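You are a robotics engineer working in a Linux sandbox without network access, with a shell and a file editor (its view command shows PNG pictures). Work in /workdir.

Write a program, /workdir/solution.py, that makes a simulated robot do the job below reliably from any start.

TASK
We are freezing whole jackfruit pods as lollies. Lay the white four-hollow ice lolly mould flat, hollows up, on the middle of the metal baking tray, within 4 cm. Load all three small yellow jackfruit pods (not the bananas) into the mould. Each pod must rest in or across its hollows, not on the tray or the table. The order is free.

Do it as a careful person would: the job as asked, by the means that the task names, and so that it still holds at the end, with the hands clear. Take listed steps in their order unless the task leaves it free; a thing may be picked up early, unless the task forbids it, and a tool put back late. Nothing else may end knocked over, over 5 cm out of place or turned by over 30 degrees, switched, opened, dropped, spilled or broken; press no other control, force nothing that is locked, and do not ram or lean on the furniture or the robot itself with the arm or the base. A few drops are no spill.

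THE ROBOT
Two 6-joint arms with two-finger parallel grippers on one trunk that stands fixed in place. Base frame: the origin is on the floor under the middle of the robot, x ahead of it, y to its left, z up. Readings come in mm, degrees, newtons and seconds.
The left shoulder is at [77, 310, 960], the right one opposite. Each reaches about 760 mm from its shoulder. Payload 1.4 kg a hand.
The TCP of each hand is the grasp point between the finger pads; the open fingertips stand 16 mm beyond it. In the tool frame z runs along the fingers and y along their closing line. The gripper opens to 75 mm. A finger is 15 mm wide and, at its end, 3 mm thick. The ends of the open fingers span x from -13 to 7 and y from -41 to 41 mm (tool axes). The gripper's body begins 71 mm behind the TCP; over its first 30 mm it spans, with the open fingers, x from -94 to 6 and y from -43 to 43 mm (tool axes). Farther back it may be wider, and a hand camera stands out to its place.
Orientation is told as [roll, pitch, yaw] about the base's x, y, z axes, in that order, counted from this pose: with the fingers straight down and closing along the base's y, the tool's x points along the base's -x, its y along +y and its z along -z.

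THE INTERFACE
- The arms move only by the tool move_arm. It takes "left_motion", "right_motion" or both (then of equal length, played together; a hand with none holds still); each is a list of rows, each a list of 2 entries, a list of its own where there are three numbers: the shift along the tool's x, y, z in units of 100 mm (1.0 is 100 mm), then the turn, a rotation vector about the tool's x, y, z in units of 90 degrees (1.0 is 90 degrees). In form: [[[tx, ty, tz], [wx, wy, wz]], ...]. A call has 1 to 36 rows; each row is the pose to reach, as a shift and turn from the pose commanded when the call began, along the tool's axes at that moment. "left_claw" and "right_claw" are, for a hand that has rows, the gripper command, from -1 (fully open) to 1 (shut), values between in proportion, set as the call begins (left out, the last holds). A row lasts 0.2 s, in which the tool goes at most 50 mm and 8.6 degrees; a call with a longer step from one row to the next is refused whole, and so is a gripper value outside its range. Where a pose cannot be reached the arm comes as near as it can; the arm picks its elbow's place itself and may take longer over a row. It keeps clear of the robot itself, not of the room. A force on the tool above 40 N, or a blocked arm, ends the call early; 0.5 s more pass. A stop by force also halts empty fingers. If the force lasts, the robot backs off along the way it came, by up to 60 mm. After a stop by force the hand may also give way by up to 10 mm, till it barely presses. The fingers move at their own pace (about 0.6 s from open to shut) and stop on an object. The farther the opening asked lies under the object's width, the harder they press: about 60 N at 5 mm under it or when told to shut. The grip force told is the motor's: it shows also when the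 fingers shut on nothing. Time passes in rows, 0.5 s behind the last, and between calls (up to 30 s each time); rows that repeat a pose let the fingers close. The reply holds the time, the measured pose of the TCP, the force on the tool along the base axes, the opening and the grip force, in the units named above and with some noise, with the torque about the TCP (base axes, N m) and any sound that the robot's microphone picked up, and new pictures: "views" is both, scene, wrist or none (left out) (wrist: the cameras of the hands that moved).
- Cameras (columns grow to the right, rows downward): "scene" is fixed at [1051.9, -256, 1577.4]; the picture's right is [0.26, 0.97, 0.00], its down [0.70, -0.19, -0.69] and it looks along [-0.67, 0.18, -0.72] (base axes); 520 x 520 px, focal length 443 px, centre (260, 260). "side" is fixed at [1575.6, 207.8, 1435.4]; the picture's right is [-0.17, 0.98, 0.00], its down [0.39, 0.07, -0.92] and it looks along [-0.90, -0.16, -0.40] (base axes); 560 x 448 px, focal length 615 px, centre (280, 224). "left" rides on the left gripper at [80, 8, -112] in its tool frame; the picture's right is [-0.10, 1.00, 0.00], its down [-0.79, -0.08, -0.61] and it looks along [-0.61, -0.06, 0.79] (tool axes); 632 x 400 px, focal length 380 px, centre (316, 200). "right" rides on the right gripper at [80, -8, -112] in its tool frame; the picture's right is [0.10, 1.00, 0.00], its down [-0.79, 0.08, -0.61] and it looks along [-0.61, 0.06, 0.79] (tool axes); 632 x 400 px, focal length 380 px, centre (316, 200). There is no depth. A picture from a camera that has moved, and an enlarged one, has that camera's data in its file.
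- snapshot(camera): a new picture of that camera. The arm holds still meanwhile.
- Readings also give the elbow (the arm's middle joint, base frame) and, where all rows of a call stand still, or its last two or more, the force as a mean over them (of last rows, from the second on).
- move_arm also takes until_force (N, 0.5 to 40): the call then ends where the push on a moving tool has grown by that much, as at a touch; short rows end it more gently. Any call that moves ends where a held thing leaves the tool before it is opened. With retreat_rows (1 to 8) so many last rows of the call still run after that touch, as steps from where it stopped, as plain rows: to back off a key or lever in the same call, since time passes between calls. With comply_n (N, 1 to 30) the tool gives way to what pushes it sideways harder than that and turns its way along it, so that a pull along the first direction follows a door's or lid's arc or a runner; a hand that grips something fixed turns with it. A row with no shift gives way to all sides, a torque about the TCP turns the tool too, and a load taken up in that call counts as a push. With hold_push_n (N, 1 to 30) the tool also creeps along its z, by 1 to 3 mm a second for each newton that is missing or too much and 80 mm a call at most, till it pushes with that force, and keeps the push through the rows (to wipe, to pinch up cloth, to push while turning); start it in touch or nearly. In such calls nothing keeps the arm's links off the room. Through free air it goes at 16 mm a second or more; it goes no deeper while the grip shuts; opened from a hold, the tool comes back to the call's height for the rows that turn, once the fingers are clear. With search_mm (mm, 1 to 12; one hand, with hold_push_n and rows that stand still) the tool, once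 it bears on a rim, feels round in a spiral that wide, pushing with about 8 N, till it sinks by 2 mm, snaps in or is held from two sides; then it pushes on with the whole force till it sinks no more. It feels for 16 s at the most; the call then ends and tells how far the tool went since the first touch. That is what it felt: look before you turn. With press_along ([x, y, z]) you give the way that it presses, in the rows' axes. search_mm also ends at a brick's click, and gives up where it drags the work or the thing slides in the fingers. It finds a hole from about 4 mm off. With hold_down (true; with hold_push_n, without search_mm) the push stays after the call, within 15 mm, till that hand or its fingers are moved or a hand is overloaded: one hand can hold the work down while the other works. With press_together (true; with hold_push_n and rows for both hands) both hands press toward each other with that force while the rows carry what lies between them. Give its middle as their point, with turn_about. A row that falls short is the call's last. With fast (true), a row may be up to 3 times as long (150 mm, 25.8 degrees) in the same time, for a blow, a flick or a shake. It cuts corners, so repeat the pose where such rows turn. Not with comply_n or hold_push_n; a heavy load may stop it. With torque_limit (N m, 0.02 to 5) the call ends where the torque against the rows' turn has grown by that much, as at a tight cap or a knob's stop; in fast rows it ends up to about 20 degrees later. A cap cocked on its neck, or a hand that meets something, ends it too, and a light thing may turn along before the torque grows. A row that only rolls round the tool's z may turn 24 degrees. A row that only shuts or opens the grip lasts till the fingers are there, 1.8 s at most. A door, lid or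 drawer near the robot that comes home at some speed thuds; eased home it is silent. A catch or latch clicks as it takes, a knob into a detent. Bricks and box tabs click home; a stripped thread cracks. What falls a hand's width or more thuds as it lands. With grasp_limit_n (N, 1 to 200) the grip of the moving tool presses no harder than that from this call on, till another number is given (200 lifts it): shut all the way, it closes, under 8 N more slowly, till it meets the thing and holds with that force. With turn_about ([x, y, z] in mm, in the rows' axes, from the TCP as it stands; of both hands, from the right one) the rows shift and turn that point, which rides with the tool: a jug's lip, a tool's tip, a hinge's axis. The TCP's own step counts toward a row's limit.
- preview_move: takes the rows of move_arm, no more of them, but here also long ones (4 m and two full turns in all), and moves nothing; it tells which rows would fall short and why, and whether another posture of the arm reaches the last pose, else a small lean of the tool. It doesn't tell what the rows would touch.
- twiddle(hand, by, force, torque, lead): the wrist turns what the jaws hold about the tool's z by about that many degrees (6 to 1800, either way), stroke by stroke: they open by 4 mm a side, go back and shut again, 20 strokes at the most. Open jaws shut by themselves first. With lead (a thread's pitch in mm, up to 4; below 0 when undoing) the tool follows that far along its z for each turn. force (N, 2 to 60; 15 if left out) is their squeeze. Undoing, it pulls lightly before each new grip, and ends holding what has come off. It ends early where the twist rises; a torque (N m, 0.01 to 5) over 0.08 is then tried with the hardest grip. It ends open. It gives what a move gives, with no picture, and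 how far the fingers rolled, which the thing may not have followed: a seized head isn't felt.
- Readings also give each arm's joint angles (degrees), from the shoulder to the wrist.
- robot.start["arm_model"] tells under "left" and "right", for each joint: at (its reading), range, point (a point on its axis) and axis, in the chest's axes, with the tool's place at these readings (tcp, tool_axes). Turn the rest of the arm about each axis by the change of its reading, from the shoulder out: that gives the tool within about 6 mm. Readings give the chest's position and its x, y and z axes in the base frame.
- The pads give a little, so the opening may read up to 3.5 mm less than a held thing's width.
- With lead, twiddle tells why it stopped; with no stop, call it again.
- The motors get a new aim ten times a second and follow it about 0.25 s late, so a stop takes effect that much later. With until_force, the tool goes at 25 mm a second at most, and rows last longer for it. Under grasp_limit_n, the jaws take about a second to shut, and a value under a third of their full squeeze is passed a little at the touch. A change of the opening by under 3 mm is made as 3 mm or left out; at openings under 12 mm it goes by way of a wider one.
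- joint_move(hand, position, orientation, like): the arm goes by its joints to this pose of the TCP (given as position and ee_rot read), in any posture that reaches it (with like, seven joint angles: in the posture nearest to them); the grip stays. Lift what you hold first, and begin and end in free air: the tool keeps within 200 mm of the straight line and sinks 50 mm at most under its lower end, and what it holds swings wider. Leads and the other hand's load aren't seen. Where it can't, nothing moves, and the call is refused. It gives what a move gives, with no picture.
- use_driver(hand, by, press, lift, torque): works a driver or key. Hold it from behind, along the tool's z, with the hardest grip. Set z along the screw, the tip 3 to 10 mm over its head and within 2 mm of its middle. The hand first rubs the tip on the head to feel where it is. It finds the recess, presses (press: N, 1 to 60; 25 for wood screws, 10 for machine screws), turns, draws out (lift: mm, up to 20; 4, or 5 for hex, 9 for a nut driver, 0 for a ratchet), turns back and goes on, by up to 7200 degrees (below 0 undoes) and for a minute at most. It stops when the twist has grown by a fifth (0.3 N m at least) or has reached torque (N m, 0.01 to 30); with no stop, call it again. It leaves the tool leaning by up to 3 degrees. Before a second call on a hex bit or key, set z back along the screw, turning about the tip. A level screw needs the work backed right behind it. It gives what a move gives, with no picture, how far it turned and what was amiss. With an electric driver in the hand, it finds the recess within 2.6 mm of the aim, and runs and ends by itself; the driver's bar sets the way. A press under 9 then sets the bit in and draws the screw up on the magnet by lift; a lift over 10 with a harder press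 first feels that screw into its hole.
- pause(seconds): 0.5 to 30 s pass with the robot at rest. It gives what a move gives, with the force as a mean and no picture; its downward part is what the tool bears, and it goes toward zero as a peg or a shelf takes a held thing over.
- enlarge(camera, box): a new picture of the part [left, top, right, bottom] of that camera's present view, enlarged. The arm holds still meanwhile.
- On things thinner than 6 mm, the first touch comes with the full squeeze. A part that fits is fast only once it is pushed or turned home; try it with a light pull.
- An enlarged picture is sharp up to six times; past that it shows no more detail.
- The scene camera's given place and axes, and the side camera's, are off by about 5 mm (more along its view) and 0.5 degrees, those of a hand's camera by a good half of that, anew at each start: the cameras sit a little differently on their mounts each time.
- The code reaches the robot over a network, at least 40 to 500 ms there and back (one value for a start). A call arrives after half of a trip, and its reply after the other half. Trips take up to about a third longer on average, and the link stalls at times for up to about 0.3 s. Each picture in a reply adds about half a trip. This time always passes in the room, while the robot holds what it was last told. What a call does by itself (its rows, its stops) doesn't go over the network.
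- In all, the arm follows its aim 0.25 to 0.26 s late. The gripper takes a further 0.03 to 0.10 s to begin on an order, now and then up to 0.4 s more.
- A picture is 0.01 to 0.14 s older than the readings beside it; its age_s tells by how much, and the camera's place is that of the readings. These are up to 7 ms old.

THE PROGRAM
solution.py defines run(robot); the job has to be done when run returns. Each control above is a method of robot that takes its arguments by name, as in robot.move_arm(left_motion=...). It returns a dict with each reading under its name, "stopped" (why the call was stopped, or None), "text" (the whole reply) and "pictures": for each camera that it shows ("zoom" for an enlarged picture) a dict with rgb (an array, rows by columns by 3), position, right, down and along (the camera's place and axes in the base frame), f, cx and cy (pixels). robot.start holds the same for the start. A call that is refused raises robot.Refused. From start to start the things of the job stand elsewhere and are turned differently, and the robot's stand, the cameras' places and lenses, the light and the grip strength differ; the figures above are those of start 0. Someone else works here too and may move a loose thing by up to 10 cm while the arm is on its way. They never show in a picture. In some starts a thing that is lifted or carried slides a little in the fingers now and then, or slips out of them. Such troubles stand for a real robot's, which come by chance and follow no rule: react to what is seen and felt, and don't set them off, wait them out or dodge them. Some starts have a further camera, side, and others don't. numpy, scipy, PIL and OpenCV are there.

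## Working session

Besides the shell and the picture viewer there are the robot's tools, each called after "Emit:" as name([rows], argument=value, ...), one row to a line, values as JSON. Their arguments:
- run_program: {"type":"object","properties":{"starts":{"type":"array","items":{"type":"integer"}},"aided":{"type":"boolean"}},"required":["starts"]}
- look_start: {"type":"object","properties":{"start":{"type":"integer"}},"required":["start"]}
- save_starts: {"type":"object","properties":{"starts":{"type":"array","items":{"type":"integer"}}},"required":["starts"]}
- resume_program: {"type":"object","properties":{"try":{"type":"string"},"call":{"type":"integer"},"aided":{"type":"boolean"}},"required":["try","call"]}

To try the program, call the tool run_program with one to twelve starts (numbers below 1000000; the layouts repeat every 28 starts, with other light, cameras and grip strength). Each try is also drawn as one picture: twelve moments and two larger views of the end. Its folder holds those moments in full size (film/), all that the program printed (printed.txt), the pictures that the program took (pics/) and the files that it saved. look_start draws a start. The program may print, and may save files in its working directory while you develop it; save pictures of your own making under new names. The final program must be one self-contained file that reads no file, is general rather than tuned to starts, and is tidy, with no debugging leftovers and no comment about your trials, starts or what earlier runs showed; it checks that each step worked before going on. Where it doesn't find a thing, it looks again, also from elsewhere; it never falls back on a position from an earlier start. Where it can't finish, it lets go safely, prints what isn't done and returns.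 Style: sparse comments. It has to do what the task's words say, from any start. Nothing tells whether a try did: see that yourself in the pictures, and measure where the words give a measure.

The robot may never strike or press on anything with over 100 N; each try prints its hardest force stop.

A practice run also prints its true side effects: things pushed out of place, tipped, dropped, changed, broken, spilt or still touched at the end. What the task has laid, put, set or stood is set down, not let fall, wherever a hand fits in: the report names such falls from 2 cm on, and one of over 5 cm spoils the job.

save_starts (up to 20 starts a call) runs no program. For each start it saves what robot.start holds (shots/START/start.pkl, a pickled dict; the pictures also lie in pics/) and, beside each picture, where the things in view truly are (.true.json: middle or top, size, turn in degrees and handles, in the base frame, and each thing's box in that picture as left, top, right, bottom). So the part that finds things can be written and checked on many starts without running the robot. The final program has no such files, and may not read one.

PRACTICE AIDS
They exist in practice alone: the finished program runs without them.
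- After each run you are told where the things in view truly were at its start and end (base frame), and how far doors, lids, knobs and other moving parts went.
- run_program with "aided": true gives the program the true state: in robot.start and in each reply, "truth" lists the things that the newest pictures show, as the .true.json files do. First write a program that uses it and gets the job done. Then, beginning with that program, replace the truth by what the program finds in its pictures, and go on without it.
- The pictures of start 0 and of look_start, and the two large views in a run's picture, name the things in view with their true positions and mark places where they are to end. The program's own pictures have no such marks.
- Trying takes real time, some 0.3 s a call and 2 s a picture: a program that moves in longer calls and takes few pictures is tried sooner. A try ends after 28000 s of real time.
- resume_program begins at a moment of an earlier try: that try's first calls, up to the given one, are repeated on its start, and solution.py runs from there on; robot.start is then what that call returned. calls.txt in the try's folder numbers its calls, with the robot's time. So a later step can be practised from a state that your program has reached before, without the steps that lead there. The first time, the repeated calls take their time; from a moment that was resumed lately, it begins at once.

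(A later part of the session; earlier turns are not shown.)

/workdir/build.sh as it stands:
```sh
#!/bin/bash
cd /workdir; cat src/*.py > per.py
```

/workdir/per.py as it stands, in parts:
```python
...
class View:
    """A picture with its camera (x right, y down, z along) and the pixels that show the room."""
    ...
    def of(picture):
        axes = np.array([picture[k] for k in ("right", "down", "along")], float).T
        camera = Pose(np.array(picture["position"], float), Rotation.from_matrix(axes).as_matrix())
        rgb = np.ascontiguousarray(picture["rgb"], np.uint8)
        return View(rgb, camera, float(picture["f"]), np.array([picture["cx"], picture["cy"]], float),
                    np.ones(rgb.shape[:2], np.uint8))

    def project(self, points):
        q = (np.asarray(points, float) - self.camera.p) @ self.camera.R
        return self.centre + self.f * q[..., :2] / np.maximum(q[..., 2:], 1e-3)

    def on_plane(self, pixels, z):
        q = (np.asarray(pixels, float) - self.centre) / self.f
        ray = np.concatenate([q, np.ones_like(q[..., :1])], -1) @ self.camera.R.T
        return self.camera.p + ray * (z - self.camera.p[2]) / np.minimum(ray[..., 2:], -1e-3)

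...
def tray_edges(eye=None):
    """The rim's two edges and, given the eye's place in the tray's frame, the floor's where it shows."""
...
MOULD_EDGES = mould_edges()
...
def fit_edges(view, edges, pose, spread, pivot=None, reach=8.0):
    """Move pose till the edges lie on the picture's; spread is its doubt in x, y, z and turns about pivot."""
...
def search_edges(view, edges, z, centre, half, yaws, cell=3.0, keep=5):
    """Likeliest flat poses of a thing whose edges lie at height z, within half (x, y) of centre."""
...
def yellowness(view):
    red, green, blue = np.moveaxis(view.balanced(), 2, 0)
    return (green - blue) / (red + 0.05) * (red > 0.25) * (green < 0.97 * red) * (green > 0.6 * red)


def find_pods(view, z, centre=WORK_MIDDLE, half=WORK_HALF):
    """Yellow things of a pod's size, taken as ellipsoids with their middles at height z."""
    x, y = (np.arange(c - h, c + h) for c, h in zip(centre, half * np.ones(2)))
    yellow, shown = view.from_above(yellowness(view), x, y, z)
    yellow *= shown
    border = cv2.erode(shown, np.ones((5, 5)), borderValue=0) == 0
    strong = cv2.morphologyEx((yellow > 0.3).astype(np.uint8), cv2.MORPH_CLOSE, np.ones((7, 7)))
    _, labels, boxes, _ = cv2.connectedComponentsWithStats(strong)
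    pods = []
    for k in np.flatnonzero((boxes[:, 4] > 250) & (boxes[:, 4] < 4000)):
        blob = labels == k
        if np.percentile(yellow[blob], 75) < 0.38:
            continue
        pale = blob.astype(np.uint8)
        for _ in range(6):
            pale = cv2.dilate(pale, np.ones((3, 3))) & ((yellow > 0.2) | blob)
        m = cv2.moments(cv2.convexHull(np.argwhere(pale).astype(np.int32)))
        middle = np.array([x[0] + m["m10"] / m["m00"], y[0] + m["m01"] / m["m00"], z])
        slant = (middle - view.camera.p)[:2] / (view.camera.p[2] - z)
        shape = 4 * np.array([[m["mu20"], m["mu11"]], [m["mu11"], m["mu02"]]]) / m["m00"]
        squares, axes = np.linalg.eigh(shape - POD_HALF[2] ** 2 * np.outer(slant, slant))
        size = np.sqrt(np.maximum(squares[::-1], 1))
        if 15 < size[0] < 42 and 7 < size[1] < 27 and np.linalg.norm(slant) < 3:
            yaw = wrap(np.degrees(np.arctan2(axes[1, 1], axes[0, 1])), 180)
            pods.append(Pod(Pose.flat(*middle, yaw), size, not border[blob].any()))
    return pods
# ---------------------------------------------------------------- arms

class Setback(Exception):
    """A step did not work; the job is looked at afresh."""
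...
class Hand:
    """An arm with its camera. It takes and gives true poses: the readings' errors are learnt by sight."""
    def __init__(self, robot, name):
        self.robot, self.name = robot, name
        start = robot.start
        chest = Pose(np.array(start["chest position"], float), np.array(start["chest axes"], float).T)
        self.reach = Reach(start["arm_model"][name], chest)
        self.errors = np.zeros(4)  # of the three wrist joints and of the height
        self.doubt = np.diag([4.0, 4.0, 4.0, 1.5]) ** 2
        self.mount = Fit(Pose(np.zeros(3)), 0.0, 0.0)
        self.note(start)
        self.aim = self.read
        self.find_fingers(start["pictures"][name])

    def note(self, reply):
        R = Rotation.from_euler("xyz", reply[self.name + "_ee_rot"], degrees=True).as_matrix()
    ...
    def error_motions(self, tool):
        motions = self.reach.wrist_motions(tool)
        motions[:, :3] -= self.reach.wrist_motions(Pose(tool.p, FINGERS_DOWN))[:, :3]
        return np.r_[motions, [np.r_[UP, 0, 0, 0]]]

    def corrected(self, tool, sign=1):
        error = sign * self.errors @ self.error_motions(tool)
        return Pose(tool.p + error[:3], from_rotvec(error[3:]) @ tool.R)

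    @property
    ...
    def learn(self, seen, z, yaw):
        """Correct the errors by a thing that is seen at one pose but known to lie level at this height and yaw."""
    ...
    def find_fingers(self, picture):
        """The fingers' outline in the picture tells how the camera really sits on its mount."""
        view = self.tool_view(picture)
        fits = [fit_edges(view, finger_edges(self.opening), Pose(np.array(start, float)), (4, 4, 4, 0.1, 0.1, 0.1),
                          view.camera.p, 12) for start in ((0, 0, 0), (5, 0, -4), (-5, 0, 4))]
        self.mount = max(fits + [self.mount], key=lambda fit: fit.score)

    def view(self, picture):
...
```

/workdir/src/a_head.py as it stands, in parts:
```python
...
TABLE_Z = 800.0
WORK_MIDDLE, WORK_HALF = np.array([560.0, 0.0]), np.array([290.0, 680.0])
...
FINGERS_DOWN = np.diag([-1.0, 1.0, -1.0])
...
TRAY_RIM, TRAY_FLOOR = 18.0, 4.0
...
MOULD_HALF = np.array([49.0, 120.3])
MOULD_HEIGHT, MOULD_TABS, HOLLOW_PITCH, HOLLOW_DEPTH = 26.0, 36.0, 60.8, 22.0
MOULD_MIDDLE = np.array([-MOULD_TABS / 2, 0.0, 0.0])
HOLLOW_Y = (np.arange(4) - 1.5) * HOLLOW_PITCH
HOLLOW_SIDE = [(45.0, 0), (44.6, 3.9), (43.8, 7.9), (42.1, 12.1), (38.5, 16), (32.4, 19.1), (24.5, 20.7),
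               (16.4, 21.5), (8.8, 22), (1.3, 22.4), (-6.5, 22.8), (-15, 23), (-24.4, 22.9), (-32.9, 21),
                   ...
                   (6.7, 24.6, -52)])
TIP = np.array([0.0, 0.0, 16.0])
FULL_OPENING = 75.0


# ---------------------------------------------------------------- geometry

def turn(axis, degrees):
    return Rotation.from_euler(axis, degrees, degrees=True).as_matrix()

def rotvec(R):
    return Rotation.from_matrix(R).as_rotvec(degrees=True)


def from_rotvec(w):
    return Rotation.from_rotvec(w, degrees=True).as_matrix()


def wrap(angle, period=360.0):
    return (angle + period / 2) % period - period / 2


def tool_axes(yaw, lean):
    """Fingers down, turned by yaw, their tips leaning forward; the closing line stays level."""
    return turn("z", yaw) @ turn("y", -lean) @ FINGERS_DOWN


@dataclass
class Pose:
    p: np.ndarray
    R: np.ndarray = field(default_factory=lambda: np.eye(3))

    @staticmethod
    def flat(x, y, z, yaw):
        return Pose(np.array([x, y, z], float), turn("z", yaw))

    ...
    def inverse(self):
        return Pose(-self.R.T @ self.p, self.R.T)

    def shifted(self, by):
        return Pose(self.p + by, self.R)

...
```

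```bash
cd /workdir; python3 - <<'E'
s=open('src/a_head.py').read()
s=s.replace('''MOULD_HEIGHT, MOULD_TABS, HOLLOW_PITCH, HOLLOW_DEPTH = 26.0, 36.0, 60.8, 22.0
MOULD_MIDDLE = np.array([-MOULD_TABS / 2, 0.0, 0.0])
HOLLOW_Y = (np.arange(4) - 1.5) * HOLLOW_PITCH
''','''MOULD_HEIGHT, MOULD_TABS, HOLLOW_PITCH = 26.0, 36.0, 60.8
MOULD_MIDDLE = np.array([-MOULD_TABS / 3, 0.0, 0.0])
HOLLOW_Y = (np.arange(4) - 1.5) * HOLLOW_PITCH
WALL_Y = np.array([-117.0, -HOLLOW_PITCH, 0.0, HOLLOW_PITCH, 117.0])
''')
s=s.replace('''TIP = np.array([0.0, 0.0, 16.0])
FULL_OPENING = 75.0
''','''TIP = np.array([0.0, 0.0, 16.0])
CAMERA = np.array([80.0, 0.0, -112.0])
FULL_OPENING = 75.0

PODS = 3
CENTRED = 24.0  # how far from the tray's middle the mould may be measured
MOULD_GRIP, POD_GRIP = 40.0, 4.0  # newtons
''')
open('src/a_head.py','w').write(s)

s=open('src/c_find.py').read()
s=s.replace('''@dataclass
class Pod:
    pose: Pose  # its middle, x along its length
    half: np.ndarray
    whole: bool  # nothing of it is cut off in the picture


''','')
s=s.replace('''def find_pods(view, z, centre=WORK_MIDDLE, half=WORK_HALF):
    """Yellow things of a pod's size, taken as ellipsoids with their middles at height z."""''','''def find_pods(view, z, centre, half, whole=True):
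    """Poses (x along the length) of yellow things of a pod's size, as ellipsoids with their middles at height z."""''')
s=s.replace('''        if np.percentile(yellow[blob], 75) < 0.38:''','''        if np.percentile(yellow[blob], 75) < 0.38 or whole and border[blob].any():''')
s=s.replace('''            yaw = wrap(np.degrees(np.arctan2(axes[1, 1], axes[0, 1])), 180)
            pods.append(Pod(Pose.flat(*middle, yaw), size, not border[blob].any()))
    return pods
''','''            pods.append(Pose.flat(*middle, np.degrees(np.arctan2(axes[1, 1], axes[0, 1]))))
    return pods


def best(fits):
    return max(fits, key=lambda fit: fit.score)


def at_height(view, pose, z):
    """The pose laid flat and moved along its line of sight to height z."""
    return Pose.flat(*view.on_plane(view.project(pose.p), z), pose.yaw)


def find_tray(view, centre, half, yaws, cell):
    z = TABLE_Z + TRAY_RIM
    fit = best(fit_edges(view, tray_edges(pose.inverse()(view.camera.p)), pose, (8, 8, 8, 0.5, 0.5, 3),
                         reach=np.clip(7 * view.f / np.linalg.norm(pose.p - view.camera.p), 3, 10))
               for pose in search_edges(view, tray_edges(), z, centre, half, yaws, cell, 6))
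    return replace(fit, pose=at_height(view, fit.pose, z))


def find_mould(view, z, centre, half, yaws, cell):
    fit = best(fit_edges(view, MOULD_EDGES, pose, (8, 8, 8, 1, 1, 3),
                         reach=np.clip(7 * view.f / np.linalg.norm(pose.p - view.camera.p), 4, 10))
               for pose in search_edges(view, MOULD_EDGES, z, centre, half, yaws, cell, 6))
    return replace(fit, pose=at_height(view, fit.pose, z))


def find_mould_closely(view, guess, pivot):
    """The mould's full pose in a hand's picture."""
    def refine(pose):
        return fit_edges(view, MOULD_EDGES, pose, (6, 6, 6, 4, 4, 4), pivot, 14)

    view = replace(view, clear=view.clear & (1 - cv2.dilate((yellowness(view) > 0.3).astype(np.uint8), np.ones((9, 9)))))
    fit = refine(guess)
    if fit.agree < 0.78:
        fit = best([fit] + [refine(pose) for pose in search_edges(view, MOULD_EDGES, guess.p[2], guess.p, 130,
                                                                  guess.yaw + np.arange(0, 360, 4), 2.0, 8)])
    return best([fit, refine(fit.pose)])
''')
open('src/c_find.py','w').write(s)

s=open('src/d_arm.py').read()
s=s.replace('''        self.aim = self.read
        self.find_fingers(start["pictures"][name])
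''','''        self.aim = self.read
        self.held = None  # the width of what the fingers hold
        self.find_fingers(start["pictures"][name])
''')
s=s.replace('''    def corrected(self, tool, sign=1):
        error = sign * self.errors @ self.error_motions(tool)
        return Pose(tool.p + error[:3], from_rotvec(error[3:]) @ tool.R)
''','''    def corrected(self, read):
        error = self.errors @ self.error_motions(read)
        return Pose(read.p + error[:3], from_rotvec(error[3:]) @ read.R)

    def reading_at(self, tool):
        read = tool
        for _ in range(3):
            read = tool @ self.corrected(read).inverse() @ read
        return read

    def slack(self, tool):
        return self.reach.slack(self.reading_at(tool) if self.errors.any() else tool)
''')
s=s.replace('''        self.mount = max(fits + [self.mount], key=lambda fit: fit.score)
''','''        self.mount = best(fits + [self.mount])
''')
s+='''
    def look(self):
        return self.view(self.robot.snapshot(camera=self.name)["pictures"][self.name])

    def play(self, rows, opening=None, **options):
        if opening is not None:
            options[self.name + "_claw"] = 1 - 2 * opening / FULL_OPENING
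        reply = self.robot.move_arm(**{self.name + "_motion": rows}, **options)
        self.note(reply)
        if self.held and self.opening < 0.5 * self.held:
            self.held = None
            self.aim = self.read
            raise Setback(f"the {self.name} hand lost what it held")
        if reply["stopped"]:
            self.aim = self.read
            raise Setback(f"the {self.name} arm stopped: {reply['stopped']}")

    def move(self, target, pace=40.0, opening=None):
        """One straight move of pace mm a row, counted from the last aim, so that it also works in touch."""
        goal = self.reading_at(target)
        step = self.aim.inverse() @ goal
        w = rotvec(step.R)
        n = int(np.clip(np.ceil(max(np.linalg.norm(step.p) / pace, np.linalg.norm(w) / 8)), 1, 36))
        self.aim = goal
        self.play([[(step.p * k / n / 100).tolist(), (w * k / n / 90).tolist()] for k in range(1, n + 1)], opening)

    def go(self, target, within=3.0, pace=40.0, opening=None):
        """A move through free air, with corrections for the soft joints."""
        self.move(target, pace, opening)
        for _ in range(3):
            miss = self.pose.inverse() @ target
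            if np.linalg.norm(miss.p) < within and np.linalg.norm(rotvec(miss.R)) < max(within, 2):
                break
            self.aim = self.read
            self.move(target)
        if np.linalg.norm(self.pose.p - target.p) > within + 8:
            self.aim = self.read
            raise Setback(f"the {self.name} hand did not get to its place")

    def grip(self, force, least, most):
        self.play([[[0, 0, 0], [0, 0, 0]]] * 2, 0, grasp_limit_n=force)
        if not least < self.opening < most:
            raise Setback(f"the {self.name} hand's grip missed")
        self.held = self.opening

    def open(self, opening):
        self.held = None
        self.play([[[0, 0, 0], [0, 0, 0]]] * 2, min(opening, FULL_OPENING))
'''
open('src/d_arm.py','w').write(s)
E
./build.sh
mkdir -p dev; cat > dev/log.py <<'E'


# ---- development footer
import pickle as _pickle, time as _time
_run = run
_LOG = []
class _Proxy:
    def __init__(s, r): s._r = r; s.start = r.start; s.Refused = r.Refused; _LOG.append(('start', {}, r.start))
    def __getattr__(s, n):
        f = getattr(s._r, n)
        def g(**kw):
            o = f(**kw); _LOG.append((n, kw, o)); return o
        return g
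def note(*a): _LOG.append(('note', {}, ' '.join(str(np.round(x, 1)) if isinstance(x, (np.ndarray, float)) else str(x) for x in a)))
def _spy(cls, name, text):
    f = getattr(cls, name)
    def g(self, *a, **k):
        try:
            r = f(self, *a, **k)
        except Exception as e:
            note(name, 'RAISED', repr(e)); raise
        note(name, *text(self, r, *a, **k)); return r
    setattr(cls, name, g)
def _P(p): return f'{np.round(p.p, 1)} yaw {p.yaw:.1f} tilt {p.tilt:.1f}'
_spy(Hand, 'move', lambda s, r, t, *a, **k: (s.name, _P(t), 'miss', s.pose.p - t.p, rotvec(s.pose.R @ t.R.T), 'open', s.opening))
_spy(Hand, 'grip', lambda s, r, *a, **k: (s.name, s.opening))
_spy(Hand, 'learn', lambda s, r, *a, **k: (s.name, s.errors))
def _wrapf(name, text):
    f = globals()[name]
    def g(*a, **k):
        t = _time.process_time(); r = f(*a, **k); note(name, text(r), f'{_time.process_time() - t:.1f}s'); return r
    globals()[name] = g
for _n in ('find_tray', 'find_mould', 'find_mould_closely'): _wrapf(_n, lambda f: f'{_P(f.pose)} agree {f.agree:.2f} seen {f.seen:.2f}')
_wrapf('find_pods', lambda r: '; '.join(_P(p) for p in r))
for _n in ('plan_mould', 'plan_pod'):
    if _n in globals(): _wrapf(_n, lambda r: r and f'{r.hand.name} grasp {_P(r.grasp)} goal {_P(r.goal)}')
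def run(robot):
    try:
        _run(_Proxy(robot))
    finally:
        _pickle.dump(_LOG, open('log.pkl', 'wb'))
        open('notes.txt', 'w').write('\n'.join(f'{i} {o}' if n == 'note' else f'{i} [{n}] {o.get("stopped") or ""}' for i, (n, k, o) in enumerate(_LOG) if n != 'move_arm' or o.get('stopped')))
E
cat > dev/test1.py <<'E'


def run(robot):
    T = {}
    for t in robot.start['truth']: T.setdefault(t['name'], []).append(t)
    mo = T['ice lolly mould'][0]; tr = np.array(T['baking tray'][0]['centre'])
    mould = Pose.flat(*mo['centre'][:2], 826, 0) @ Pose(np.array([18., 0, 0]))
    L, R = Hand(robot, 'left'), Hand(robot, 'right')
    R.go(Pose(np.array([270., -450, 980]), FINGERS_DOWN), 20)
    def tips(p, yaw, lean):
        Rr = tool_axes(yaw, lean); return Pose(np.array(p, float) - Rr @ TIP, Rr)
    def see(h, guess, z=None):
        f = find_mould_closely(h.look(), guess, h.pose.p); rel = h.pose.inverse() @ f.pose
        if z: h.learn(f.pose, z, f.pose.yaw if abs(f.pose.yaw) > 7 else 0)
        return h.pose @ rel
    def shot():
        c = View.of(robot.start['pictures']['scene']); u = c.project(L.pose.p)
        robot.enlarge(camera='scene', box=[int(v) for v in np.clip(np.r_[u - 70, u + 70], 0, 520)])
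    L.go(tips(mould([-20, 0, 50]), 0, 20), 6); mould = see(L, mould, 826)
    for wall, lean, force in ((0, 20, 20), (60.8, 30, 40), (117, 30, 40), (117, 44, 200)):
        g = tips((-15, wall, -13), 0, lean)
        for _ in range(2):
            L.go((mould @ g).shifted([0, 0, 32]), opening=48); mould = see(L, mould, 826)
        L.go(mould @ g, 2, 12); mould = see(L, mould)
        L.grip(force, 0, 50); see(L, mould)
        at = L.pose; rel = at.inverse() @ mould
        L.go(at.shifted([0, 0, 36]), pace=12); m = see(L, L.pose @ rel); shot()
        L.go(at.shifted([0, -40, 36])); L.go(at.shifted([0, 0, 36])); m = see(L, L.pose @ rel)
        L.move(at.shifted([0, 0, -3]), 10); L.open(L.opening + 20); L.go(at.shifted([0, 0, 45]), 6); mould = see(L, mould, 826)
    # pod A into a hollow
    pod = [t for t in T['jackfruit pod'] if t['yaw'] < -45][0]; pod = Pose.flat(*pod['centre'], -90)
    for _ in range(3):
        L.go(tips(pod.p + [0, 0, 40], -90, 15), opening=62)
        P = find_pods(L.look(), 810.5, pod.p, 150, False); pod = min(P, key=lambda q: np.linalg.norm(q.p - pod.p))
    L.go(tips(pod.p + [0, 0, -3], -90, 15), 2, 12); find_pods(L.look(), 810.5, pod.p, 150, False)
    L.grip(4, 0, 70); at = L.pose
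    L.go(at.shifted([0, 0, 45]), pace=15); L.look()
    for _ in range(2):
        L.go(tips(mould([0, HOLLOW_Y[1], 25]), mould.yaw, 25)); mould = see(L, mould)
    L.go(tips(mould([0, HOLLOW_Y[1], 1]), mould.yaw, 25), 1.5, 10); see(L, mould); shot()
    L.open(L.opening + 10); L.look(); L.go(L.pose.shifted([0, 0, 50]), 6); L.look(); shot()
E
cat per.py dev/test1.py dev/log.py > solution.py; python3 -c "import solution"
```

```text
(no output)
```

Emit:
run_program(starts=[1], aided=true)

```text
start 1: the program ran to its end; ended at 128 s after 154 calls; force stops 0; side effects: mould is still touched; picture: runs/006_start1/film.png
truly, at the start (base frame, mm): ice lolly mould middle [551.0, 400.0, 813.0], turned -90.0 degrees; tray top [530.0, 50.0, 804.0], turned -90.0 degrees; jackfruit pod middle [439.0, -187.0, 810.0], turned 0.0 degrees; jackfruit pod middle [418.0, 311.0, 810.0], turned -90.0 degrees; jackfruit pod middle [459.0, -280.0, 811.0], turned 0.0 degrees; baking tray middle [530.0, 50.0, 809.0], turned -90.0 degrees
truly, at the end (base frame, mm): ice lolly mould middle [562.0, 401.0, 864.0], turned -94.0 degrees; tray top [530.0, 50.0, 804.0], turned -90.0 degrees; jackfruit pod middle [439.0, -187.0, 810.0], turned 0.0 degrees; jackfruit pod middle [581.0, 369.0, 863.0], turned 0.0 degrees; jackfruit pod middle [459.0, -280.0, 811.0], turned 0.0 degrees; spoon middle [819.0, 346.0, 857.0], turned -50.0 degrees; bowl middle [852.0, 307.0, 837.0], turned -90.0 degrees; baking tray middle [530.0, 50.0, 809.0], turned -90.0 degrees; ramekin middle [880.0, 650.0, 823.0], turned -90.0 degrees
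truly, parts that move: cutlery drawer slides from 0 (shut) to 340 (open) mm: 0 at the start, 0 to 0 on the way, 0 at the end; dial turns from 0 (shut) to 355 (open) degrees: 0 at the start, 0 to 0 on the way, 0 at the end
```

```bash
cd /workdir; cat runs/006_start1/notes.txt | cut -c1-150 | grep -v snapshot; ls runs/006_start1/pics | tr '\n' ' '
```

```text
0 [start] 
2 move right [ 270. -450.  980.] yaw -0.0 tilt 0.0 miss [-0.5  0.1  0.1] [-0.6  0.   0. ] open 75.0
4 move left [543.5 400.  891. ] yaw -0.0 tilt 20.0 miss [-4.   1.6  4.2] [ 0.2  0.2 -0.2] open 75.0
6 move left [543.5 400.  891. ] yaw -0.0 tilt 20.0 miss [-0.9  1.2 -1.2] [-0.   0.1  0.2] open 75.0
8 find_mould_closely [569.  396.1 821.4] yaw 0.6 tilt 2.3 agree 0.82 seen 0.97 0.0s
9 learn left [-2.2 -0.5  0.7  0.5]
11 move left [550.9 397.5 859.9] yaw 0.1 tilt 20.0 miss [ 0.7  2.2 -1.3] [ 0.2 -0.4  0.2] open 48.0
13 find_mould_closely [570.2 397.7 825.6] yaw 0.1 tilt 0.1 agree 0.80 seen 0.90 0.0s
14 learn left [-2.3 -0.5  0.8  0.7]
16 move left [549.8 397.7 860. ] yaw 0.1 tilt 20.0 miss [ 1.8  1.6 -1. ] [ 0.3 -0.6  0.1] open 48.0
18 find_mould_closely [570.2 397.5 826. ] yaw 0.0 tilt 0.0 agree 0.81 seen 0.90 0.0s
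19 learn left [-2.3 -0.6  0.8  0.7]
21 move left [549.7 397.5 828. ] yaw 0.0 tilt 20.0 miss [4.3 1.4 2.8] [ 0.3 -0.9  0.1] open 48.0
23 move left [549.7 397.5 828. ] yaw 0.0 tilt 20.0 miss [ 3.1  0.8 -0.1] [ 0.2 -0.5  0.1] open 48.0
25 move left [549.7 397.5 828. ] yaw 0.0 tilt 20.0 miss [ 0.4 -1.6 -2.5] [-0.3  0.1  0. ] open 48.0
27 move left [549.7 397.5 828. ] yaw 0.0 tilt 20.0 miss [-1.  -1.3 -3.2] [-0.2  0.3  0.1] open 48.0
29 find_mould_closely [569.8 397.9 825.8] yaw 0.1 tilt 0.1 agree 0.79 seen 0.70 0.0s
31 grip left 19.5
33 find_mould_closely [569.9 397.4 826.1] yaw 0.2 tilt 0.1 agree 0.78 seen 0.75 0.5s
35 move left [546.7 397.3 862.5] yaw 0.0 tilt 19.5 miss [ -8.4  -1.8 -19.5] [-0.5  2.9  0.1] open 18.9
37 move left [546.7 397.3 862.5] yaw 0.0 tilt 19.5 miss [-0.9  0.2 -1.6] [-0.1  0.5  0.1] open 18.9
39 find_mould_closely [569.9 396.4 860.9] yaw 0.1 tilt 0.1 agree 0.77 seen 0.74 0.5s
40 [enlarge] 
42 move left [546.7 357.3 862.5] yaw 0.0 tilt 19.5 miss [ 0.8 -0.4  3.5] [-0.4 -0.2 -0.4] open 18.9
44 move left [546.7 357.3 862.5] yaw 0.0 tilt 19.5 miss [-0.1 -0.5  1.3] [ 0.2  0.  -0.3] open 18.9
46 move left [546.7 397.3 862.5] yaw 0.0 tilt 19.5 miss [-0.7 -1.5  8.5] [ 0.5 -0.9  0.5] open 18.9
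48 move left [546.7 397.3 862.5] yaw 0.0 tilt 19.5 miss [0.7 0.5 2.1] [ 0.2 -0.2  0.4] open 18.9
50 find_mould_closely [570.6 397.3 864.1] yaw 0.5 tilt 0.6 agree 0.79 seen 0.75 0.5s
52 move left [546.7 397.3 823.5] yaw 0.0 tilt 19.5 miss [4.6 1.3 7.4] [ 0.3 -0.5  0.3] open 18.9
55 move left [546.7 397.3 871.5] yaw 0.0 tilt 19.5 miss [ 3.4  0.8 -6.7] [0.3 0.1 0.1] open 39.0
57 move left [546.7 397.3 871.5] yaw 0.0 tilt 19.5 miss [ 1.6 -0.1  2.9] [-0.1 -0.2 -0.3] open 39.0
59 find_mould_closely [575.2 398.8 826.5] yaw 0.4 tilt 0.1 agree 0.81 seen 0.93 0.0s
60 learn left [-2.2 -0.6  0.9  0.5]
62 move left [551.9 459.5 859. ] yaw 0.3 tilt 30.0 miss [-0.7  1.2  4.1] [-0.3  0.1  0.1] open 48.0
64 move left [551.9 459.5 859. ] yaw 0.3 tilt 30.0 miss [-0.   0.9  2.8] [-0.2 -0.2  0. ] open 48.0
66 find_mould_closely [576.  396.4 825.5] yaw -0.1 tilt 0.1 agree 0.82 seen 0.78 0.0s
67 learn left [-2.2 -0.5  0.9  0.7]
69 move left [553.1 457.2 858.7] yaw -0.0 tilt 30.1 miss [0.8 1.1 2.3] [-0.  -0.5  0.1] open 48.0
71 find_mould_closely [575.9 395.7 825.5] yaw -0.1 tilt 0.1 agree 0.82 seen 0.78 0.0s
72 learn left [-2.2 -0.5  0.8  1.1]
74 move left [553.1 456.6 826.6] yaw -0.1 tilt 30.1 miss [ 4.5  3.2 15.6] [ 0.4 -1.6  0.2] open 48.0
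76 move left [553.1 456.6 826.6] yaw -0.1 tilt 30.1 miss [ 0.5  1.2 -2. ] [-0.1 -0.1  0.1] open 48.0
78 move left [553.1 456.6 826.6] yaw -0.1 tilt 30.1 miss [-2.5 -2.2 -5.5] [-0.3  0.4 -0.2] open 48.0
80 move left [553.1 456.6 826.6] yaw -0.1 tilt 30.1 miss [-0.9 -1.5 -3.1] [-0.1  0.3 -0.3] open 48.0
82 find_mould_closely [575.9 396.1 826. ] yaw -0.0 tilt 0.1 agree 0.81 seen 0.63 0.0s
84 grip left 18.3
86 find_mould_closely [576.2 395.3 825.8] yaw -0.2 tilt 0.1 agree 0.81 seen 0.64 0.0s
88 move left [553.1 456.4 862.8] yaw -0.3 tilt 29.8 miss [ -6.5  -2.7 -18.6] [-0.6  2.  -0.2] open 18.3
90 move left [553.1 456.4 862.8] yaw -0.3 tilt 29.8 miss [ 0.8  0.4 -0.3] [ 0.3  0.2 -0.1] open 18.3
92 find_mould_closely [576.6 396.3 861.1] yaw -0.2 tilt 0.3 agree 0.81 seen 0.62 0.0s
93 [enlarge] 
95 move left [553.1 416.4 862.8] yaw -0.3 tilt 29.8 miss [3.1 2.1 7.6] [ 0.3 -0.2 -0.4] open 18.3
97 move left [553.1 416.4 862.8] yaw -0.3 tilt 29.8 miss [-2.4 -1.1 -2.9] [ 0.   0.4 -0.2] open 18.3
99 move left [553.1 416.4 862.8] yaw -0.3 tilt 29.8 miss [-2.1 -1.1 -2.4] [-0.1  0.3 -0. ] open 18.3
101 move left [553.1 416.4 862.8] yaw -0.3 tilt 29.8 miss [ 0.4 -0.4  1. ] [0.3 0.  0.3] open 18.3
103 move left [553.1 456.4 862.8] yaw -0.3 tilt 29.8 miss [ 4.4  0.5 16.8] [ 1.4 -2.1  0.7] open 18.3
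105 move left [553.1 456.4 862.8] yaw -0.3 tilt 29.8 miss [-1.1 -3.  -3.3] [-0.4  0.5 -0.1] open 18.3
107 move left [553.1 456.4 862.8] yaw -0.3 tilt 29.8 miss [-1.1  0.9 -1.7] [-0.4  0.5  0. ] open 18.3
109 find_mould_closely [575.1 395.8 860.3] yaw -0.3 tilt 0.3 agree 0.79 seen 0.64 0.5s
111 move left [553.1 456.4 823.8] yaw -0.3 tilt 29.8 miss [2.1 1.8 3.8] [-0.2  0.   0. ] open 18.3
114 move left [553.1 456.4 871.8] yaw -0.3 tilt 29.8 miss [ 1.6  0.4 -8.1] [-0.5  0.3 -0.2] open 38.4
116 move left [553.1 456.4 871.8] yaw -0.3 tilt 29.8 miss [ 2.5 -0.   4.5] [ 0.  -0.8 -0.2] open 38.4
118 find_mould_closely [578.6 396.  826.1] yaw -0.2 tilt 0.1 agree 0.85 seen 0.83 0.0s
119 learn left [-2.2 -0.6  0.8  1. ]
121 move left [555.9 513.1 858.9] yaw -0.1 tilt 30.0 miss [ 3.5  1.4 12.8] [ 0.3 -1.4  0.4] open 48.3
123 move left [555.9 513.1 858.9] yaw -0.1 tilt 30.0 miss [1.3 1.5 3.3] [ 0.1 -0.5 -0. ] open 48.3
125 move left [555.9 513.1 858.9] yaw -0.1 tilt 30.0 miss [ 0.1 -0.4 -0.3] [-0.2  0.1 -0.2] open 48.3
127 find_mould_closely [579.5 394.9 825.8] yaw -0.3 tilt 0.1 agree 0.86 seen 0.60 0.0s
128 learn left [-2.1 -0.6  0.7  1.2]
130 move left [557.  512.  858.7] yaw -0.2 tilt 30.1 miss [-0.8  0.1 -0.3] [-0.2  0.2 -0. ] open 48.3
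132 find_mould_closely [579.8 394.5 825.9] yaw -0.3 tilt 0.1 agree 0.83 seen 0.60 0.0s
133 learn left [-2.1 -0.7  0.6  1.3]
135 move left [557.3 511.6 826.7] yaw -0.2 tilt 30.0 miss [-2.3  1.1  0.9] [-0.1  0.1  0. ] open 48.3
137 move left [557.3 511.6 826.7] yaw -0.2 tilt 30.0 miss [-2.1 -0.6 -2.7] [-0.2  0.5 -0.1] open 48.3
139 move left [557.3 511.6 826.7] yaw -0.2 tilt 30.0 miss [-0.5 -0.  -2.8] [-0.1  0.1 -0.2] open 48.3
141 move left [557.3 511.6 826.7] yaw -0.2 tilt 30.0 miss [ 0.9 -0.1 -1.5] [ 0.2  0.1 -0.1] open 48.3
143 find_mould_closely [579.9 394.1 826.1] yaw -0.2 tilt 0.1 agree 0.79 seen 0.49 0.5s
145 grip left 8.1
147 find_mould_closely [578.9 394.1 826.5] yaw -0.4 tilt 0.3 agree 0.83 seen 0.44 0.0s
149 move left [558.8 510.6 861.7] yaw 0.2 tilt 30.1 miss [ -3.4  -0.6 -17. ] [-0.5  1.3  0.1] open 7.5
151 move left [558.8 510.6 861.7] yaw 0.2 tilt 30.1 miss [-0.5  0.1 -0.3] [ 0.4  0.5 -0. ] open 7.5
153 find_mould_closely [579.2 392.8 851. ] yaw -0.9 tilt 4.9 agree 0.81 seen 0.49 0.5s
154 [enlarge] 
156 move left [558.8 470.6 861.7] yaw 0.2 tilt 30.1 miss [2.4 0.6 4.6] [ 0.6  0.3 -0.4] open 7.5
158 move left [558.8 470.6 861.7] yaw 0.2 tilt 30.1 miss [-1.1 -1.6 -2. ] [ 0.5  0.5 -0.1] open 7.5
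160 move left [558.8 510.6 861.7] yaw 0.2 tilt 30.1 miss [ 1.6  2.4 12.8] [ 1.5 -1.3  0.6] open 7.5
162 move left [558.8 510.6 861.7] yaw 0.2 tilt 30.1 miss [-2.  -1.  -4.5] [-0.5  0.4 -0.2] open 7.5
164 move left [558.8 510.6 861.7] yaw 0.2 tilt 30.1 miss [-1.6 -2.4 -4.6] [-0.5  0.5 -0.3] open 7.5
166 move left [558.8 510.6 861.7] yaw 0.2 tilt 30.1 miss [-1.5 -0.9 -3.5] [-0.3  0.5 -0.1] open 7.5
168 find_mould_closely [577.2 391.5 849.8] yaw -1.0 tilt 4.2 agree 0.80 seen 0.51 0.0s
170 move left [558.8 510.6 822.7] yaw 0.2 tilt 30.1 miss [ 4.3 -0.4 16.7] [ 0.  -1.1 -0.1] open 7.2
173 move left [558.8 510.6 870.7] yaw 0.2 tilt 30.1 miss [ 0.  -1.8 -5.5] [-0.7  0.2 -0.1] open 27.3
175 find_mould_closely [583.2 394.9 827. ] yaw -1.0 tilt 0.1 agree 0.85 seen 0.64 0.0s
176 learn left [-2.1 -0.8  0.4  0.9]
178 move left [559.  512.3 856.9] yaw -0.7 tilt 43.9 miss [ 5.  -2.8 -1.9] [-0.2 -0.3  0.2] open 48.3
180 move left [559.  512.3 856.9] yaw -0.7 tilt 43.9 miss [ 0.7 -0.3  1.1] [-0.3 -0.4  0.2] open 48.3
182 find_mould_closely [583.7 396.1 825.6] yaw -0.8 tilt 0.1 agree 0.83 seen 0.61 0.0s
183 learn left [-2.1 -0.9  0.2  1. ]
185 move left [559.3 513.4 856.4] yaw -0.6 tilt 44.1 miss [ 0.3 -1.1  1.4] [-0.1 -0.2  0.2] open 48.3
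187 find_mould_closely [584.2 396.3 825.7] yaw -0.5 tilt 0.1 agree 0.80 seen 0.61 0.0s
188 learn left [-2.2 -1.   0.1  1.2]
190 move left [559.1 513.6 824.3] yaw -0.4 tilt 44.0 miss [ 3.2  0.8 16.5] [ 0.5 -1.3  0.1] open 48.3
192 move left [559.1 513.6 824.3] yaw -0.4 tilt 44.0 miss [-1.4 -1.  -2.2] [-0.3 -0.1 -0.2] open 48.3
194 move left [559.1 513.6 824.3] yaw -0.4 tilt 44.0 miss [-1.5 -1.  -2.3] [-0.2 -0.  -0.3] open 48.3
196 move left [559.1 513.6 824.3] yaw -0.4 tilt 44.0 miss [0.6 0.4 0.3] [-0.1 -0.1 -0. ] open 48.3
198 find_mould_closely [585.4 396.5 825.8] yaw -0.2 tilt 0.0 agree 0.76 seen 0.55 0.5s
200 grip left 7.8
202 find_mould_closely [577.2 395.3 825.8] yaw -4.2 tilt 0.1 agree 0.78 seen 0.47 0.5s
204 move left [559.7 513.2 861.2] yaw -0.5 tilt 44.4 miss [ -7.   -1.6 -20.6] [-0.5  2.5  0.2] open 6.9
206 move left [559.7 513.2 861.2] yaw -0.5 tilt 44.4 miss [-0.9  2.1 -0.1] [0.4 0.5 0.2] open 6.9
208 find_mould_closely [577.  397.  857.6] yaw -3.0 tilt 3.7 agree 0.82 seen 0.47 0.0s
209 [enlarge] 
211 move left [559.7 473.2 861.2] yaw -0.5 tilt 44.4 miss [-0.4  2.8  7. ] [ 0.5 -0.2 -0. ] open 6.9
213 move left [559.7 473.2 861.2] yaw -0.5 tilt 44.4 miss [0.8 1.9 5.8] [ 0.4 -0.5  0.2] open 6.9
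215 move left [559.7 473.2 861.2] yaw -0.5 tilt 44.4 miss [0.3 1.  3.6] [ 0.2 -0.2  0.2] open 6.9
217 move left [559.7 473.2 861.2] yaw -0.5 tilt 44.4 miss [1.  0.1 0.4] [ 0.1 -0.1  0.1] open 6.9
219 move left [559.7 513.2 861.2] yaw -0.5 tilt 44.4 miss [ 2.3 -1.9 -4.2] [0.1 0.1 0.1] open 6.9
221 move left [559.7 513.2 861.2] yaw -0.5 tilt 44.4 miss [ 1.  -1.1 -4.1] [-0.1  0.3 -0.1] open 6.9
223 move left [559.7 513.2 861.2] yaw -0.5 tilt 44.4 miss [-1.7 -0.5 -4.7] [-0.4  0.7  0.1] open 6.9
225 move left [559.7 513.2 861.2] yaw -0.5 tilt 44.4 miss [-1.8  0.3 -4.9] [-0.1  0.7 -0.2] open 6.9
227 find_mould_closely [574.9 395.1 853.8] yaw -3.4 tilt 3.3 agree 0.81 seen 0.46 0.0s
229 move left [559.7 513.2 822.2] yaw -0.5 tilt 44.4 miss [ 4.7  1.8 17.3] [ 0.3 -1.7 -0.2] open 6.9
232 move left [559.7 513.2 870.2] yaw -0.5 tilt 44.4 miss [1.5 0.3 1.8] [-0.1 -1.2 -0.1] open 27.0
234 find_mould_closely [582.8 398.7 826.7] yaw -3.0 tilt 0.1 agree 0.82 seen 0.62 0.0s
235 learn left [-2.3 -1.4 -0.2  1. ]
237 move left [418.  315.1 865.5] yaw -90.0 tilt 15.0 miss [3.6 2.2 6.3] [-0.3 -2.2 -0.1] open 61.8
239 move left [418.  315.1 865.5] yaw -90.0 tilt 15.0 miss [-2.3  0.6  4.5] [-0.3 -0.5 -0. ] open 61.8
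241 move left [418.  315.1 865.5] yaw -90.0 tilt 15.0 miss [-2.1 -1.2 -1.8] [ 0.3  0.8 -0. ] open 61.8
243 find_pods [413.5 315.  810.5] yaw 82.2 tilt 0.0 0.0s
245 move left [413.5 319.1 866. ] yaw -90.0 tilt 15.0 miss [ 2.5 -3.2 -2.4] [0.3 0.6 0. ] open 61.8
247 move left [413.5 319.1 866. ] yaw -90.0 tilt 15.0 miss [-0.8  0.7 -3.5] [0.3 0.8 0. ] open 61.8
249 move left [413.5 319.1 866. ] yaw -90.0 tilt 15.0 miss [ 0.2  1.6 -0. ] [-0.   0.   0.1] open 61.8
251 find_pods [413.4 316.4 810.5] yaw 82.0 tilt 0.0 0.0s
253 move left [413.4 320.6 866. ] yaw -90.0 tilt 15.0 miss [ 0.2  1.6 -0.1] [-0.   0.1  0. ] open 61.8
255 find_pods [413.2 316.7 810.5] yaw 82.5 tilt 0.0 0.0s
257 move left [413.2 320.8 823. ] yaw -90.0 tilt 15.0 miss [2.3 2.2 8.6] [ 0.1 -0.9  0. ] open 61.8
259 move left [413.2 320.8 823. ] yaw -90.0 tilt 15.0 miss [ 0.1  1.5 -2. ] [ 0.  -0.2 -0.5] open 61.8
261 move left [413.2 320.8 823. ] yaw -90.0 tilt 15.0 miss [-0.8  0.4 -2.2] [-0.   0.1  0. ] open 61.8
263 move left [413.2 320.8 823. ] yaw -90.0 tilt 15.0 miss [-0.7  0.4 -1.6] [-0.   0.2 -0. ] open 61.8
265 find_pods [414.  315.1 810.5] yaw 82.3 tilt 0.0 0.0s
267 grip left 32.7
269 move left [412.9 320.3 866.4] yaw -89.9 tilt 15.2 miss [-2.9  0.1 -6.2] [-0.3  1.   0.2] open 32.7
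271 move left [412.9 320.3 866.4] yaw -89.9 tilt 15.2 miss [-0.2  0.1 -2.2] [-0.2  0.3  0.1] open 32.7
274 move left [575.7 368.9 865.6] yaw -2.6 tilt 25.0 miss [ 1.3 -2.4  9.7] [-0.1 -0.9 -0.2] open 32.7
276 move left [575.7 368.9 865.6] yaw -2.6 tilt 25.0 miss [ 0.9 -1.   3.7] [ 0.2 -0.4 -0.1] open 32.7
278 move left [575.7 368.9 865.6] yaw -2.6 tilt 25.0 miss [ 1.  -0.3 -1.6] [ 0.1 -0.1  0. ] open 32.7
280 find_mould_closely [578.6 401.3 826.2] yaw -2.0 tilt 0.5 agree 0.73 seen 0.73 0.5s
282 move left [570.9 371.  865.4] yaw -2.0 tilt 25.0 miss [-0.5 -0.7 -9.5] [-0.2  1.   0.1] open 32.7
284 move left [570.9 371.  865.4] yaw -2.0 tilt 25.0 miss [-0.6  0.4 -6.4] [-0.1  0.7  0. ] open 32.7
286 move left [570.9 371.  865.4] yaw -2.0 tilt 25.0 miss [-0.2  0.3 -1.9] [-0.   0.   0.1] open 32.7
288 find_mould_closely [578.7 401.1 826.7] yaw -2.2 tilt 0.4 agree 0.79 seen 0.76 0.5s
290 move left [570.8 371.  842. ] yaw -2.2 tilt 25.0 miss [ 2.3  1.2 11.3] [ 0.2 -1.2  0.2] open 32.7
292 move left [570.8 371.  842. ] yaw -2.2 tilt 25.0 miss [ 1.  -0.2  6.4] [ 0.1 -0.8  0.1] open 32.7
294 move left [570.8 371.  842. ] yaw -2.2 tilt 25.0 miss [-1.3  0.7 -2.5] [-0.   0.   0.2] open 32.7
296 move left [570.8 371.  842. ] yaw -2.2 tilt 25.0 miss [-2.5 -0.1 -3.3] [ 0.   0.4 -0.2] open 32.7
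298 find_mould_closely [578.9 400.1 826. ] yaw -2.2 tilt 0.5 agree 0.79 seen 0.68 0.0s
299 [enlarge] 
303 move left [568.8 370.4 889. ] yaw -2.3 tilt 24.7 miss [ -6.2  -0.4 -24.1] [-0.4  2.9 -0. ] open 37.5
305 move left [568.8 370.4 889. ] yaw -2.3 tilt 24.7 miss [ 0.3 -0.8  2. ] [-0.1  0.1 -0.2] open 37.5
307 [enlarge] 
000_left.json 000_left.png 000_right.json 000_right.png 000_scene.json 000_scene.png 000_side.json 000_side.png 005_left.json 005_left.png 007_left.json 007_left.png 009_left.json 009_left.png 015_left.json 015_left.png 017_left.json 017_left.png 021_left.json 021_left.png 022_zoom.json 022_zoom.png 027_left.json 027_left.png 033_left.json 033_left.png 037_left.json 037_left.png 039_left.json 039_left.png 044_left.json 044_left.png 047_left.json 047_left.png 050_left.json 050_left.png 051_zoom.json 051_zoom.png 060_left.json 060_left.png 066_left.json 066_left.png 070_left.json 070_left.png 073_left.json 073_left.png 078_left.json 078_left.png 081_left.json 081_left.png 084_left.json 084_left.png 085_zoom.json 085_zoom.png 093_left.json 093_left.png 098_left.json 098_left.png 101_left.json 101_left.png 103_left.json 103_left.png 109_left.json 109_left.png 111_left.json 111_left.png 115_left.json 115_left.png 116_zoom.json 116_zoom.png 126_left.json 126_left.png 131_left.json 131_left.png 136_left.json 136_left.png 140_left.json 140_left.png 142_left.json 142_left.png 148_left.json 148_left.png 153_left.json 153_left.png 157_left.json 157_left.png 162_left.json 162_left.png 167_left.json 167_left.png 168_zoom.json 168_zoom.png 171_left.json 171_left.png 174_left.json 174_left.png 175_zoom.json 175_zoom.png 
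```

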